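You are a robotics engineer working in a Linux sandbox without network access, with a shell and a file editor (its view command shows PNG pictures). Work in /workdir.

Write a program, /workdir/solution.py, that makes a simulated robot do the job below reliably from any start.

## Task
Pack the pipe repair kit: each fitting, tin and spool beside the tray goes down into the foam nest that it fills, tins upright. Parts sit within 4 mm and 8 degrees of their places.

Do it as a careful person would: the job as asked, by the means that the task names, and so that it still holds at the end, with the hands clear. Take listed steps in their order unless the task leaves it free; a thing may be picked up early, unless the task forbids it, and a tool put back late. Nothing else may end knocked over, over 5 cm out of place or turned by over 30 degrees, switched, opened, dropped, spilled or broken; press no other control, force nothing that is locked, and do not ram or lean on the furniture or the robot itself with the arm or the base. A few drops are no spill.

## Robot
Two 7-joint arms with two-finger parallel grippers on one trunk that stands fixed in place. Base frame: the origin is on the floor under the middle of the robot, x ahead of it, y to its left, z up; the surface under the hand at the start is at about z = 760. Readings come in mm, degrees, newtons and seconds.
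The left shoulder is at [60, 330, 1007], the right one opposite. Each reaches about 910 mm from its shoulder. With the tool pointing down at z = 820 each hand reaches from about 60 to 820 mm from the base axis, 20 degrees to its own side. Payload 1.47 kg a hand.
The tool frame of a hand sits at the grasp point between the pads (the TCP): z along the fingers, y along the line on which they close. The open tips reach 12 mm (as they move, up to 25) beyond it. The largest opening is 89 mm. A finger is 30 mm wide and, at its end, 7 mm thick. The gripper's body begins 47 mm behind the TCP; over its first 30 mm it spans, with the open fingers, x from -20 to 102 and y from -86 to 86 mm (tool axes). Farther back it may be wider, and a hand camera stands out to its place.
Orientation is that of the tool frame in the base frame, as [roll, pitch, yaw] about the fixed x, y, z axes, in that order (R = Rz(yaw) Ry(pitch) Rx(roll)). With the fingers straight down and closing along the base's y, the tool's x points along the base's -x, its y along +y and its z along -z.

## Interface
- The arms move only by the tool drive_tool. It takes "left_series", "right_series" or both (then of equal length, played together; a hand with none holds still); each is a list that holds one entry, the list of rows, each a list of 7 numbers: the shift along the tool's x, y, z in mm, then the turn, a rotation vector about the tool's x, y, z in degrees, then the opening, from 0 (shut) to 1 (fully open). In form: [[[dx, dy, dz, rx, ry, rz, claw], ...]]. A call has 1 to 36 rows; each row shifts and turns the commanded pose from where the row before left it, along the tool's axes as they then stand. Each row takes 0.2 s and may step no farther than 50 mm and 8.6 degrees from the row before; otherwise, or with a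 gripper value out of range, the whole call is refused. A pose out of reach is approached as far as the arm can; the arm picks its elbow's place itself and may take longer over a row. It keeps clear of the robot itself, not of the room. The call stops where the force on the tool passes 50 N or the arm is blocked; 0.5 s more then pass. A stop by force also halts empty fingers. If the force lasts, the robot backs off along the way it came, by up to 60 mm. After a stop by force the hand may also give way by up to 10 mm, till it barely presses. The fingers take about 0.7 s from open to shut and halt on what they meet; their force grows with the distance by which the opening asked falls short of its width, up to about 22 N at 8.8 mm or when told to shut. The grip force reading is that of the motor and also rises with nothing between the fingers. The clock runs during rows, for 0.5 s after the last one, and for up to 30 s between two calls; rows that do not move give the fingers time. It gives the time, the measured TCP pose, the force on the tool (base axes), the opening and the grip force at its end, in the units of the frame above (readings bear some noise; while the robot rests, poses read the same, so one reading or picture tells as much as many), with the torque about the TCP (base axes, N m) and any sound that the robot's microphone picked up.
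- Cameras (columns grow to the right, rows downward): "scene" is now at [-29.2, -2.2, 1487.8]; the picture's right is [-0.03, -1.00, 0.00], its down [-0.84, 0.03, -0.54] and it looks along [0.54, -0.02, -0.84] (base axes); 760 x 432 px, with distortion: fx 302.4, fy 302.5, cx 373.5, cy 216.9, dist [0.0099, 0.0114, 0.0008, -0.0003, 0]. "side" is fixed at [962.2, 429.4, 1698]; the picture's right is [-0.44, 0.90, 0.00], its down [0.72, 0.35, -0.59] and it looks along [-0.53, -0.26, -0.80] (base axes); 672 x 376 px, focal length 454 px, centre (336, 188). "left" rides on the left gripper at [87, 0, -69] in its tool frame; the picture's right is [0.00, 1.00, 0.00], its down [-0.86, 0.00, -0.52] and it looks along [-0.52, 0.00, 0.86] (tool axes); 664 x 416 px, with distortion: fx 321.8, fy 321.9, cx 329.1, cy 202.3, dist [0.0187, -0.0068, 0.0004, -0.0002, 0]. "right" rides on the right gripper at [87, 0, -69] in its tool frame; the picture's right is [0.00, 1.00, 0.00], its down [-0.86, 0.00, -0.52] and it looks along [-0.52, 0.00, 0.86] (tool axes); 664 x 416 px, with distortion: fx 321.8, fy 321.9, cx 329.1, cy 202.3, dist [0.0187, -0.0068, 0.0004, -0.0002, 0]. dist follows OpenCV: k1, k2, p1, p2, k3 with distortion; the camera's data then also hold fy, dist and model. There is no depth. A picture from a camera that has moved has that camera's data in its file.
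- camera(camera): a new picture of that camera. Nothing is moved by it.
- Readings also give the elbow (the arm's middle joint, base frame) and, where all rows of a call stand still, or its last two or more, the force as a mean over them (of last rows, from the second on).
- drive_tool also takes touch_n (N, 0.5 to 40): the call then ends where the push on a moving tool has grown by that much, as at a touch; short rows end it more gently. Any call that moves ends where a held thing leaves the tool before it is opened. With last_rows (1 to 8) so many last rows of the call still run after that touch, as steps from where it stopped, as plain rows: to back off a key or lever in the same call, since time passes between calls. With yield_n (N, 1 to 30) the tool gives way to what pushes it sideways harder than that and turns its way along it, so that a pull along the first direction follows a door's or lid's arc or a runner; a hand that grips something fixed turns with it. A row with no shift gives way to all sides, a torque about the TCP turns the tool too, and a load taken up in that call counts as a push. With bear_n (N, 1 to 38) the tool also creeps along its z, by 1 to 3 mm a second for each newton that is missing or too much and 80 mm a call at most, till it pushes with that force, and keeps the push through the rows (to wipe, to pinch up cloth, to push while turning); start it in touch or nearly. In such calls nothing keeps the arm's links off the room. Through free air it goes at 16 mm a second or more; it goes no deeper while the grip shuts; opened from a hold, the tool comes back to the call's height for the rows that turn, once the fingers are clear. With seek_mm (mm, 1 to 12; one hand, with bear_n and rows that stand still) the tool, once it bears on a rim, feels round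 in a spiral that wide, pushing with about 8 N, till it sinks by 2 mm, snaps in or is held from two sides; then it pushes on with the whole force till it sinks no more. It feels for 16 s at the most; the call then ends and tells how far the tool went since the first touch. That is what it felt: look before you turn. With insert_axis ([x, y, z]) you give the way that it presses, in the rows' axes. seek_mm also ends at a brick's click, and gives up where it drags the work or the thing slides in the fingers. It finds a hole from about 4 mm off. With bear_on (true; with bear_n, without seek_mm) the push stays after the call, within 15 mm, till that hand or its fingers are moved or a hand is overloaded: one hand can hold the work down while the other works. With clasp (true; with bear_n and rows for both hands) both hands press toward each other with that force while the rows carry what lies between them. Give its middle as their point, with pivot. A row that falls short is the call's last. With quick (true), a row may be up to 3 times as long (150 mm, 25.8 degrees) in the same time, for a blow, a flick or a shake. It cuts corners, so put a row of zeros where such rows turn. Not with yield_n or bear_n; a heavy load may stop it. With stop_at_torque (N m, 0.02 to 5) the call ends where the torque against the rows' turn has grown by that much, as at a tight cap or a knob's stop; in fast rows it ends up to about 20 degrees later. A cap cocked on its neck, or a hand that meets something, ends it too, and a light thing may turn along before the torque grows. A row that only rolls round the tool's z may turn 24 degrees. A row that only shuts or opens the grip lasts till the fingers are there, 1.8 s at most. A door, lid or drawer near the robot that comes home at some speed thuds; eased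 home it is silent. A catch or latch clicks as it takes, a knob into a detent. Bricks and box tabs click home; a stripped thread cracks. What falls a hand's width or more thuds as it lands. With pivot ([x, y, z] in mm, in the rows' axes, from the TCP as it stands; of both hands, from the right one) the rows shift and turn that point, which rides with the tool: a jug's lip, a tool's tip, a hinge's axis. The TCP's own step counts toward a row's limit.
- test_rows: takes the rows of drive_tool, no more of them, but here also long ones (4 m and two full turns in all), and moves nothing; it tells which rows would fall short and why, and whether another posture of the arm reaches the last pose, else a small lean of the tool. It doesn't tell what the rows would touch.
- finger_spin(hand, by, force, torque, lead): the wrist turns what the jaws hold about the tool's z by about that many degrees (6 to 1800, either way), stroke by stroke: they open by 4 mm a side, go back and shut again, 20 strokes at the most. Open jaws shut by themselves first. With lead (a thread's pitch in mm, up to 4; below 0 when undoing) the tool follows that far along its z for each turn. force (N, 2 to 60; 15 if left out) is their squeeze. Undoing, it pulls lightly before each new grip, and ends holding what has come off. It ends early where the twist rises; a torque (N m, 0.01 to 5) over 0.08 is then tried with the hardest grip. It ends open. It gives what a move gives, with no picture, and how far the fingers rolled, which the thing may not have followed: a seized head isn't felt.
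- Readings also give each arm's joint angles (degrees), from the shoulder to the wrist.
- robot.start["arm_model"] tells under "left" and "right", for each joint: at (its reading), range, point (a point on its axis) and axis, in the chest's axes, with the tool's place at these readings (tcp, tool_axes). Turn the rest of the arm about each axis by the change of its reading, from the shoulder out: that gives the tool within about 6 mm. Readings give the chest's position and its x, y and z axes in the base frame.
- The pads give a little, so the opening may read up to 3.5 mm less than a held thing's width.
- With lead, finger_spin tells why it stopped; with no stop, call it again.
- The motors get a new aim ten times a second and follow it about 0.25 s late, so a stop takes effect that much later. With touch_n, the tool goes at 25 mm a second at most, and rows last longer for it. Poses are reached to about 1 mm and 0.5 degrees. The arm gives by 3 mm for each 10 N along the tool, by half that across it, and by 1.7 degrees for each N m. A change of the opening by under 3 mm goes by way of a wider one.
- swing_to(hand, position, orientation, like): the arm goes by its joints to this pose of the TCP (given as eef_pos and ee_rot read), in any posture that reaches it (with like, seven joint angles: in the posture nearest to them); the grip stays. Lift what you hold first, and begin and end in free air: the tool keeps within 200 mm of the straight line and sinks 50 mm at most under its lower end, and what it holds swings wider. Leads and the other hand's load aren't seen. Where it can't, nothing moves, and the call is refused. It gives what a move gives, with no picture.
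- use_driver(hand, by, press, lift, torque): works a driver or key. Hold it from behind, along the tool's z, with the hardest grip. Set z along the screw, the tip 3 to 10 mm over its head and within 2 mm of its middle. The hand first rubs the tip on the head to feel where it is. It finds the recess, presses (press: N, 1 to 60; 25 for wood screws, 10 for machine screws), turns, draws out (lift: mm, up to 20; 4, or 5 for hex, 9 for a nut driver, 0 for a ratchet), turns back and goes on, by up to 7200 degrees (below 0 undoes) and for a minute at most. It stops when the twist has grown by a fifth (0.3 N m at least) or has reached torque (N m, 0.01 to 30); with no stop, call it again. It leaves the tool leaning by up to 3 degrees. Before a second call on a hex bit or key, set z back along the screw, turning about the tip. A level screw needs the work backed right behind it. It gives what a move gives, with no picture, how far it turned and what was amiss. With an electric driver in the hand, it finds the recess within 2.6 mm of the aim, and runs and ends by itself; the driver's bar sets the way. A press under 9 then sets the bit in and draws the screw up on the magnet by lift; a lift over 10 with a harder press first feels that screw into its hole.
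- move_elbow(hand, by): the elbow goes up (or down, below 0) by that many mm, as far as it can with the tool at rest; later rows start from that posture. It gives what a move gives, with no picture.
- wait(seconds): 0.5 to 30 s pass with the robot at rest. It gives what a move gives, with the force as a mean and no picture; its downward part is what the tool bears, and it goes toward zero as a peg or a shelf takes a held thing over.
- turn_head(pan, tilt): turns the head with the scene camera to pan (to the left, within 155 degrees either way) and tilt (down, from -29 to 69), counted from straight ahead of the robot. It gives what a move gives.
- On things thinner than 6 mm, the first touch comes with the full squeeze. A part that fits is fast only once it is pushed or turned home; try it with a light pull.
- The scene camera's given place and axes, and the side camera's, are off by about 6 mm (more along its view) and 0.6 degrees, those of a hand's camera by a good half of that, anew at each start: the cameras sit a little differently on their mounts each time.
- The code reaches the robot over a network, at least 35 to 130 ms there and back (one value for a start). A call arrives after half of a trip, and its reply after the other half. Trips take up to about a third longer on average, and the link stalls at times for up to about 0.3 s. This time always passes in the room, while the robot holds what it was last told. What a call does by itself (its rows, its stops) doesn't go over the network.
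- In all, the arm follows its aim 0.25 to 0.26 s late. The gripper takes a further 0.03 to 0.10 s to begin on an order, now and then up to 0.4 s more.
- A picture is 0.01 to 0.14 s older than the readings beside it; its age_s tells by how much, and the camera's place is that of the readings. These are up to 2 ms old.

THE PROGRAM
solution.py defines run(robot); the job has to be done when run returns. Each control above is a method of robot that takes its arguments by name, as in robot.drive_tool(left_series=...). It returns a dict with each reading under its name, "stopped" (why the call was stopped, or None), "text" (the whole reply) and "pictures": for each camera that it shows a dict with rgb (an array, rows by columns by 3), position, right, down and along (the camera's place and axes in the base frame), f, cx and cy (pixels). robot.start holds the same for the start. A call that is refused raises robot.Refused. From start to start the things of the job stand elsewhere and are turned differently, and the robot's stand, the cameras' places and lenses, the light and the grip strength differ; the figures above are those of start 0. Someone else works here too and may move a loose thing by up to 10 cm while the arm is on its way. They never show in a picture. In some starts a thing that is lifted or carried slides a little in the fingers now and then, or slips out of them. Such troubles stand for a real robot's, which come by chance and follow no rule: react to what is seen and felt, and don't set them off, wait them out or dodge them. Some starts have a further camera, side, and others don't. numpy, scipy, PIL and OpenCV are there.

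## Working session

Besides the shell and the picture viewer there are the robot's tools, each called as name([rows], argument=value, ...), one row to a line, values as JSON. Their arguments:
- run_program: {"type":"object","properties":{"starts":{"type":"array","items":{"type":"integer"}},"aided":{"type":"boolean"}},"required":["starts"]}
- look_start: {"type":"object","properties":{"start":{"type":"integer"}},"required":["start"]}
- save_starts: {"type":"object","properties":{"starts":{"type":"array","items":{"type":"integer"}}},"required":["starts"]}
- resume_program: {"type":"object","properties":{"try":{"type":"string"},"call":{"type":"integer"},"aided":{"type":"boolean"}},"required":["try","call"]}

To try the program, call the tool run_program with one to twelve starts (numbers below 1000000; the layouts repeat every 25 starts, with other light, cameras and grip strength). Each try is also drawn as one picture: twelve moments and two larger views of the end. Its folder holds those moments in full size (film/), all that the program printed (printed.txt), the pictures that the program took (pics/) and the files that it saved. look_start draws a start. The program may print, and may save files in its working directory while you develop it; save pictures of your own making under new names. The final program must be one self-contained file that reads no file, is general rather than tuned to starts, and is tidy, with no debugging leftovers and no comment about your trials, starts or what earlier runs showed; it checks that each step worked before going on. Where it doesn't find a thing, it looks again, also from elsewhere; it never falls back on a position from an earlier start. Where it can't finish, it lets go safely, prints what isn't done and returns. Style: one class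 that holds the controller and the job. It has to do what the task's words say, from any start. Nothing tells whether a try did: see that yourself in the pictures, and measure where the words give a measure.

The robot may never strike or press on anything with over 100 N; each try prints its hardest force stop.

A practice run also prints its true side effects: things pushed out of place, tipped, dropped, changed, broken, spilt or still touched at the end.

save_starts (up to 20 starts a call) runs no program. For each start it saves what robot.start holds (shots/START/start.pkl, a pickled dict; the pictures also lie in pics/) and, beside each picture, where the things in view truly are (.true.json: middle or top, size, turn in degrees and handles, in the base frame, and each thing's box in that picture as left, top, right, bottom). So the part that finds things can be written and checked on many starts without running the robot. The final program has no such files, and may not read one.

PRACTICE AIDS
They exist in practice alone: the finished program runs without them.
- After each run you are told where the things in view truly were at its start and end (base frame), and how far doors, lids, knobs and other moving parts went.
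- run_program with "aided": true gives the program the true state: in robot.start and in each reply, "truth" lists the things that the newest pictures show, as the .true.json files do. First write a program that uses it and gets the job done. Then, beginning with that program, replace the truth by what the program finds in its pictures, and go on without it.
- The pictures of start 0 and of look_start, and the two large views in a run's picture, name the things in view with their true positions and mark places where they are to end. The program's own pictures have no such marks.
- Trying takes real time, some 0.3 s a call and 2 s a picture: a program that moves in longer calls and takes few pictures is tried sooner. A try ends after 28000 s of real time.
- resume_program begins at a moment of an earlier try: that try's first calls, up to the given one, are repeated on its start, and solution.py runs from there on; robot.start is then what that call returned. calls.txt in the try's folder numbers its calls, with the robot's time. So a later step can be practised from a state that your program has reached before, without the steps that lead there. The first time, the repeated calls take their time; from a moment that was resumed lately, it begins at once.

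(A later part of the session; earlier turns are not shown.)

run_program(starts=[15,17,18,20,21,22], aided=true)

```text
start 15: the program ran to its end; ended at 1272 s after 496 calls; force stops 0; side effects: none; picture: runs/013_start15/film.png
truly, at the start (base frame, mm): cement tin middle [590.0, -280.0, 796.0], turned 52.0 degrees; primer tin middle [648.0, 447.0, 792.0], turned 137.0 degrees; slip coupling middle [644.0, 80.0, 787.0], turned -22.0 degrees; slip coupling middle [655.0, -54.0, 787.0], turned 38.0 degrees; slip coupling middle [298.0, -316.0, 787.0], turned 166.0 degrees; thread tape spool middle [566.0, 444.0, 771.0], turned 13.0 degrees; thread tape spool middle [463.0, -305.0, 771.0], turned 178.0 degrees; slip cross middle [491.0, -210.0, 777.0], turned -78.0 degrees; slip tee middle [364.0, 336.0, 777.0], turned -152.0 degrees; slip tee middle [388.0, -209.0, 777.0], turned -169.0 degrees; red-handled valve middle [564.0, -382.0, 790.0], turned -144.0 degrees; slip elbow middle [654.0, 194.0, 777.0], turned 65.0 degrees; slip elbow middle [390.0, 461.0, 777.0], turned -101.0 degrees; brass hex plug middle [277.0, -41.0, 775.0], turned 59.0 degrees; brass hex plug middle [486.0, 363.0, 775.0], turned -14.0 degrees; pipe end cap middle [276.0, 17.0, 773.0], turned 138.0 degrees
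truly, at the end (base frame, mm): cement tin middle [561.0, 233.0, 804.0], turned 92.0 degrees; primer tin middle [561.0, 165.0, 800.0], turned 109.0 degrees; slip coupling middle [561.0, 107.0, 795.0], turned -15.0 degrees; slip coupling middle [562.0, -5.0, 795.0], turned 49.0 degrees; slip coupling middle [561.0, 50.0, 795.0], turned 78.0 degrees; thread tape spool middle [560.0, -85.0, 779.0], turned -45.0 degrees; thread tape spool middle [481.0, -85.0, 779.0], turned -161.0 degrees; slip cross middle [476.0, 221.0, 785.0], turned -90.0 degrees; slip tee middle [479.0, 121.0, 785.0], turned 90.0 degrees; slip tee middle [478.0, 22.0, 785.0], turned -90.0 degrees; red-handled valve middle [386.0, 213.0, 798.0], turned -90.0 degrees; slip elbow middle [385.0, 39.0, 785.0], turned 1.0 degrees; slip elbow middle [385.0, 118.0, 785.0], turned -90.0 degrees; brass hex plug middle [371.0, -27.0, 783.0], turned 31.0 degrees; brass hex plug middle [423.0, -30.0, 783.0], turned -91.0 degrees; pipe end cap middle [368.0, -72.0, 781.0], turned 121.0 degrees
let go on purpose; the commanded pose is now the measured one
the fingers did not close on the cap
let go on purpose; the commanded pose is now the measured one
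the cap does not go down
let go on purpose; the commanded pose is now the measured one
let go on purpose; the commanded pose is now the measured one
let go on purpose; the commanded pose is now the measured one
let go on purpose; the commanded pose is now the measured one
let go on purpose; the commanded pose is now the measured one
let go on purpose; the commanded pose is now the measured one
not packed: cap

start 17: the program ran to its end; ended at 2490 s after 1194 calls; force stops 0; side effects: none; picture: runs/013_start17/film.png
truly, at the start (base frame, mm): cement tin middle [647.0, -248.0, 796.0], turned 121.0 degrees; primer tin middle [649.0, 466.0, 792.0], turned -61.0 degrees; slip coupling middle [644.0, 293.0, 787.0], turned 17.0 degrees; slip coupling middle [670.0, -155.0, 787.0], turned 46.0 degrees; slip coupling middle [569.0, -147.0, 787.0], turned 40.0 degrees; thread tape spool middle [528.0, 494.0, 771.0], turned -91.0 degrees; thread tape spool middle [280.0, -175.0, 771.0], turned 21.0 degrees; slip cross middle [485.0, -188.0, 777.0], turned -93.0 degrees; slip tee middle [392.0, 402.0, 777.0], turned -61.0 degrees; slip tee middle [454.0, -335.0, 777.0], turned 92.0 degrees; red-handled valve middle [399.0, -178.0, 790.0], turned -81.0 degrees; slip elbow middle [553.0, 391.0, 777.0], turned 166.0 degrees; slip elbow middle [291.0, 380.0, 777.0], turned -136.0 degrees; brass hex plug middle [295.0, 525.0, 775.0], turned -149.0 degrees; brass hex plug middle [353.0, 484.0, 775.0], turned 70.0 degrees; pipe end cap middle [274.0, 176.0, 773.0], turned 112.0 degrees
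truly, at the end (base frame, mm): cement tin middle [562.0, 282.0, 804.0], turned 180.0 degrees; primer tin middle [562.0, 215.0, 800.0], turned -83.0 degrees; slip coupling middle [561.0, 156.0, 795.0], turned 15.0 degrees; slip coupling middle [562.0, 100.0, 795.0], turned 84.0 degrees; slip coupling middle [562.0, 44.0, 795.0], turned 51.0 degrees; thread tape spool middle [557.0, -36.0, 779.0], turned -146.0 degrees; thread tape spool middle [481.0, -35.0, 779.0], turned 8.0 degrees; slip cross middle [477.0, 273.0, 785.0], turned 1.0 degrees; slip tee middle [479.0, 72.0, 785.0], turned -90.0 degrees; slip tee middle [481.0, 172.0, 785.0], turned 90.0 degrees; red-handled valve middle [386.0, 263.0, 798.0], turned -90.0 degrees; slip elbow middle [384.0, 169.0, 785.0], turned -90.0 degrees; slip elbow middle [281.0, 201.0, 777.0], turned 0.0 degrees; brass hex plug middle [378.0, 79.0, 783.0], turned -2.0 degrees; brass hex plug middle [370.0, 22.0, 783.0], turned -150.0 degrees; pipe end cap middle [418.0, -27.0, 781.0], turned 101.0 degrees
the fingers did not close on the spool
let go on purpose; the commanded pose is now the measured one
let go on purpose; the commanded pose is now the measured one
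let go on purpose; the commanded pose is now the measured one
let go on purpose; the commanded pose is now the measured one
let go on purpose; the commanded pose is now the measured one
let go on purpose; the commanded pose is now the measured one
the plug does not go down
let go on purpose; the commanded pose is now the measured one
let go on purpose; the commanded pose is now the measured one
the elbow does not go down
the fingers did not close on the plug
the elbow does not go down
the elbow does not go down
the elbow does not go down
the elbow does not go down
the elbow does not go down
the elbow does not go down
the elbow does not go down
the plug is not where it was seen
the plug is not where it was seen
the plug is not where it was seen
not packed: plug, elbow

start 18: the program ran to its end; ended at 1107 s after 554 calls; force stops 0; side effects: none; picture: runs/013_start18/film.png
truly, at the start (base frame, mm): cement tin middle [553.0, -388.0, 796.0], turned 139.0 degrees; primer tin middle [634.0, 386.0, 792.0], turned -78.0 degrees; slip coupling middle [307.0, 379.0, 787.0], turned -46.0 degrees; slip coupling middle [402.0, -257.0, 787.0], turned 146.0 degrees; slip coupling middle [665.0, -77.0, 787.0], turned -147.0 degrees; thread tape spool middle [503.0, 501.0, 771.0], turned -147.0 degrees; thread tape spool middle [304.0, -228.0, 771.0], turned -86.0 degrees; slip cross middle [594.0, -246.0, 777.0], turned -106.0 degrees; slip tee middle [394.0, 402.0, 777.0], turned -9.0 degrees; slip tee middle [488.0, -185.0, 777.0], turned 106.0 degrees; red-handled valve middle [308.0, -351.0, 790.0], turned -28.0 degrees; slip elbow middle [538.0, 397.0, 777.0], turned -7.0 degrees; slip elbow middle [278.0, 499.0, 777.0], turned 78.0 degrees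; brass hex plug middle [288.0, 313.0, 775.0], turned 124.0 degrees; brass hex plug middle [399.0, 490.0, 775.0], turned 151.0 degrees; pipe end cap middle [285.0, 238.0, 773.0], turned -142.0 degrees
truly, at the end (base frame, mm): cement tin middle [561.0, 281.0, 804.0], turned -143.0 degrees; primer tin middle [562.0, 215.0, 800.0], turned -85.0 degrees; slip coupling middle [561.0, 157.0, 795.0], turned -91.0 degrees; slip coupling middle [561.0, 44.0, 795.0], turned 180.0 degrees; slip coupling middle [562.0, 100.0, 795.0], turned -120.0 degrees; thread tape spool middle [560.0, -36.0, 779.0], turned 167.0 degrees; thread tape spool middle [482.0, -36.0, 779.0], turned -71.0 degrees; slip cross middle [477.0, 272.0, 785.0], turned -90.0 degrees; slip tee middle [478.0, 72.0, 785.0], turned 90.0 degrees; slip tee middle [480.0, 171.0, 785.0], turned 91.0 degrees; red-handled valve middle [387.0, 262.0, 798.0], turned 90.0 degrees; slip elbow middle [384.0, 169.0, 785.0], turned -2.0 degrees; slip elbow middle [278.0, 499.0, 777.0], turned 78.0 degrees; brass hex plug middle [373.0, 96.0, 783.0], turned 13.0 degrees; brass hex plug middle [371.0, 23.0, 783.0], turned 92.0 degrees; pipe end cap middle [420.0, -27.0, 781.0], turned -168.0 degrees
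let go on purpose; the commanded pose is now the measured one
let go on purpose; the commanded pose is now the measured one
let go on purpose; the commanded pose is now the measured one
let go on purpose; the commanded pose is now the measured one
let go on purpose; the commanded pose is now the measured one
let go on purpose; the commanded pose is now the measured one
let go on purpose; the commanded pose is now the measured one
let go on purpose; the commanded pose is now the measured one
stopped in row 12 (left hand): the held thing left the tool; the commanded pose is now the measured one
stopped in row 12 (right hand): the held thing left the tool; the commanded pose is now the measured one
stopped in row 9 (right hand): the held thing left the tool; the commanded pose is now the measured one
not packed: plug, elbow

start 20: the program ran to its end; ended at 961 s after 424 calls; force stops 0; side effects: none; picture: runs/013_start20/film.png
truly, at the start (base frame, mm): cement tin middle [666.0, -321.0, 796.0], turned -97.0 degrees; primer tin middle [665.0, 270.0, 792.0], turned -30.0 degrees; slip coupling middle [667.0, 71.0, 787.0], turned -13.0 degrees; slip coupling middle [436.0, -503.0, 787.0], turned 68.0 degrees; slip coupling middle [662.0, -133.0, 787.0], turned -77.0 degrees; thread tape spool middle [500.0, 359.0, 771.0], turned 140.0 degrees; thread tape spool middle [325.0, -455.0, 771.0], turned -178.0 degrees; slip cross middle [557.0, -327.0, 777.0], turned -74.0 degrees; slip tee middle [270.0, 81.0, 777.0], turned 12.0 degrees; slip tee middle [433.0, -337.0, 777.0], turned 15.0 degrees; red-handled valve middle [271.0, -342.0, 790.0], turned -29.0 degrees; slip elbow middle [405.0, 238.0, 777.0], turned 177.0 degrees; slip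 elbow middle [342.0, 342.0, 777.0], turned 44.0 degrees; brass hex plug middle [265.0, 374.0, 775.0], turned -116.0 degrees; brass hex plug middle [501.0, 266.0, 775.0], turned -78.0 degrees; pipe end cap middle [278.0, -12.0, 773.0], turned 91.0 degrees
truly, at the end (base frame, mm): cement tin middle [561.0, 134.0, 804.0], turned -71.0 degrees; primer tin middle [561.0, 65.0, 800.0], turned -50.0 degrees; slip coupling middle [562.0, -49.0, 795.0], turned -25.0 degrees; slip coupling middle [562.0, 6.0, 795.0], turned 115.0 degrees; slip coupling middle [562.0, -105.0, 795.0], turned -75.0 degrees; thread tape spool middle [559.0, -184.0, 779.0], turned 88.0 degrees; thread tape spool middle [481.0, -186.0, 779.0], turned -122.0 degrees; slip cross middle [478.0, 123.0, 785.0], turned -90.0 degrees; slip tee middle [479.0, -78.0, 785.0], turned -90.0 degrees; slip tee middle [479.0, 23.0, 785.0], turned 90.0 degrees; red-handled valve middle [386.0, 113.0, 798.0], turned 90.0 degrees; slip elbow middle [385.0, -60.0, 785.0], turned 89.0 degrees; slip elbow middle [385.0, 18.0, 785.0], turned -90.0 degrees; brass hex plug middle [265.0, 374.0, 775.0], turned -116.0 degrees; brass hex plug middle [422.0, -130.0, 783.0], turned -150.0 degrees; pipe end cap middle [371.0, -128.0, 786.0], turned 74.0 degrees
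let go on purpose; the commanded pose is now the measured one
let go on purpose; the commanded pose is now the measured one
let go on purpose; the commanded pose is now the measured one
let go on purpose; the commanded pose is now the measured one
let go on purpose; the commanded pose is now the measured one
let go on purpose; the commanded pose is now the measured one
let go on purpose; the commanded pose is now the measured one
let go on purpose; the commanded pose is now the measured one
not packed: cap, plug

start 21: the program ran to its end; ended at 1103 s after 498 calls; force stops 0; side effects: none; picture: runs/013_start21/film.png
truly, at the start (base frame, mm): cement tin middle [578.0, -416.0, 796.0], turned 87.0 degrees; primer tin middle [625.0, 408.0, 792.0], turned -60.0 degrees; slip coupling middle [648.0, 151.0, 787.0], turned -56.0 degrees; slip coupling middle [514.0, -494.0, 787.0], turned 138.0 degrees; slip coupling middle [523.0, -244.0, 787.0], turned 11.0 degrees; thread tape spool middle [516.0, 324.0, 771.0], turned 70.0 degrees; thread tape spool middle [457.0, -348.0, 771.0], turned -91.0 degrees; slip cross middle [393.0, -258.0, 777.0], turned 169.0 degrees; slip tee middle [421.0, 344.0, 777.0], turned 178.0 degrees; slip tee middle [392.0, -483.0, 777.0], turned -123.0 degrees; red-handled valve middle [286.0, -233.0, 790.0], turned 115.0 degrees; slip elbow middle [629.0, 276.0, 777.0], turned -11.0 degrees; slip elbow middle [254.0, 313.0, 777.0], turned 133.0 degrees; brass hex plug middle [265.0, 218.0, 775.0], turned -123.0 degrees; brass hex plug middle [328.0, 292.0, 775.0], turned -171.0 degrees; pipe end cap middle [360.0, 404.0, 773.0], turned -102.0 degrees
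truly, at the end (base frame, mm): cement tin middle [561.0, 183.0, 804.0], turned -175.0 degrees; primer tin middle [562.0, 117.0, 800.0], turned -78.0 degrees; slip coupling middle [562.0, 57.0, 795.0], turned -71.0 degrees; slip coupling middle [562.0, 1.0, 795.0], turned 177.0 degrees; slip coupling middle [562.0, -55.0, 795.0], turned 41.0 degrees; thread tape spool middle [560.0, -136.0, 779.0], turned 26.0 degrees; thread tape spool middle [482.0, -135.0, 779.0], turned -59.0 degrees; slip cross middle [478.0, 172.0, 785.0], turned 179.0 degrees; slip tee middle [480.0, 72.0, 785.0], turned 90.0 degrees; slip tee middle [479.0, -29.0, 785.0], turned -90.0 degrees; red-handled valve middle [359.0, -139.0, 806.0], turned 173.0 degrees; slip elbow middle [385.0, -10.0, 785.0], turned 0.0 degrees; slip elbow middle [383.0, 68.0, 785.0], turned -90.0 degrees; brass hex plug middle [371.0, -76.0, 783.0], turned -149.0 degrees; brass hex plug middle [424.0, -80.0, 783.0], turned 150.0 degrees; pipe end cap middle [392.0, -162.0, 781.0], turned 168.0 degrees
let go on purpose; the commanded pose is now the measured one
let go on purpose; the commanded pose is now the measured one
the fingers met something beside the valve
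the fingers met something beside the valve
the fingers met something beside the valve
the fingers met something beside the valve
let go on purpose; the commanded pose is now the measured one
the fingers met something beside the valve
the fingers met something beside the cap
the fingers did not close on the cap
the fingers met something beside the cap
the cap does not sit well in the fingers
not packed: cap, cap, valve

start 22: the program ran to its end; ended at 1315 s after 647 calls; force stops 0; side effects: none; picture: runs/013_start22/film.png
truly, at the start (base frame, mm): cement tin middle [615.0, -391.0, 796.0], turned 93.0 degrees; primer tin middle [648.0, 280.0, 792.0], turned 82.0 degrees; slip coupling middle [554.0, 303.0, 787.0], turned 113.0 degrees; slip coupling middle [663.0, -203.0, 787.0], turned -143.0 degrees; slip coupling middle [594.0, -239.0, 787.0], turned 107.0 degrees; thread tape spool middle [472.0, 380.0, 771.0], turned 6.0 degrees; thread tape spool middle [394.0, -368.0, 771.0], turned -66.0 degrees; slip cross middle [501.0, -302.0, 777.0], turned -71.0 degrees; slip tee middle [374.0, 328.0, 777.0], turned 61.0 degrees; slip tee middle [375.0, -248.0, 777.0], turned -31.0 degrees; red-handled valve middle [267.0, -248.0, 790.0], turned 106.0 degrees; slip elbow middle [654.0, 139.0, 777.0], turned 6.0 degrees; slip elbow middle [307.0, 420.0, 777.0], turned -2.0 degrees; brass hex plug middle [279.0, -5.0, 775.0], turned 88.0 degrees; brass hex plug middle [554.0, 364.0, 775.0], turned -153.0 degrees; pipe end cap middle [281.0, 180.0, 773.0], turned 148.0 degrees
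truly, at the end (base frame, mm): cement tin middle [562.0, 183.0, 804.0], turned 175.0 degrees; primer tin middle [562.0, 115.0, 800.0], turned 70.0 degrees; slip coupling middle [561.0, 56.0, 795.0], turned 94.0 degrees; slip coupling middle [562.0, -56.0, 795.0], turned -125.0 degrees; slip coupling middle [562.0, 1.0, 795.0], turned 134.0 degrees; thread tape spool middle [559.0, -136.0, 779.0], turned -37.0 degrees; thread tape spool middle [481.0, -136.0, 779.0], turned -41.0 degrees; slip cross middle [478.0, 171.0, 785.0], turned 0.0 degrees; slip tee middle [479.0, 72.0, 785.0], turned -90.0 degrees; slip tee middle [479.0, -29.0, 785.0], turned -90.0 degrees; red-handled valve middle [387.0, 163.0, 798.0], turned 90.0 degrees; slip elbow middle [654.0, 139.0, 777.0], turned 6.0 degrees; slip elbow middle [385.0, 68.0, 785.0], turned -90.0 degrees; brass hex plug middle [372.0, -78.0, 783.0], turned 91.0 degrees; brass hex plug middle [424.0, -81.0, 783.0], turned 152.0 degrees; pipe end cap middle [386.0, -20.0, 781.0], turned 93.0 degrees
let go on purpose; the commanded pose is now the measured one
let go on purpose; the commanded pose is now the measured one
the cap does not go down
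let go on purpose; the commanded pose is now the measured one
the cap does not go down
let go on purpose; the commanded pose is now the measured one
the cap does not go down
the cap is not seen in its place
let go on purpose; the commanded pose is now the measured one
let go on purpose; the commanded pose is now the measured one
let go on purpose; the commanded pose is now the measured one
let go on purpose; the commanded pose is now the measured one
not packed: cap, elbow
```

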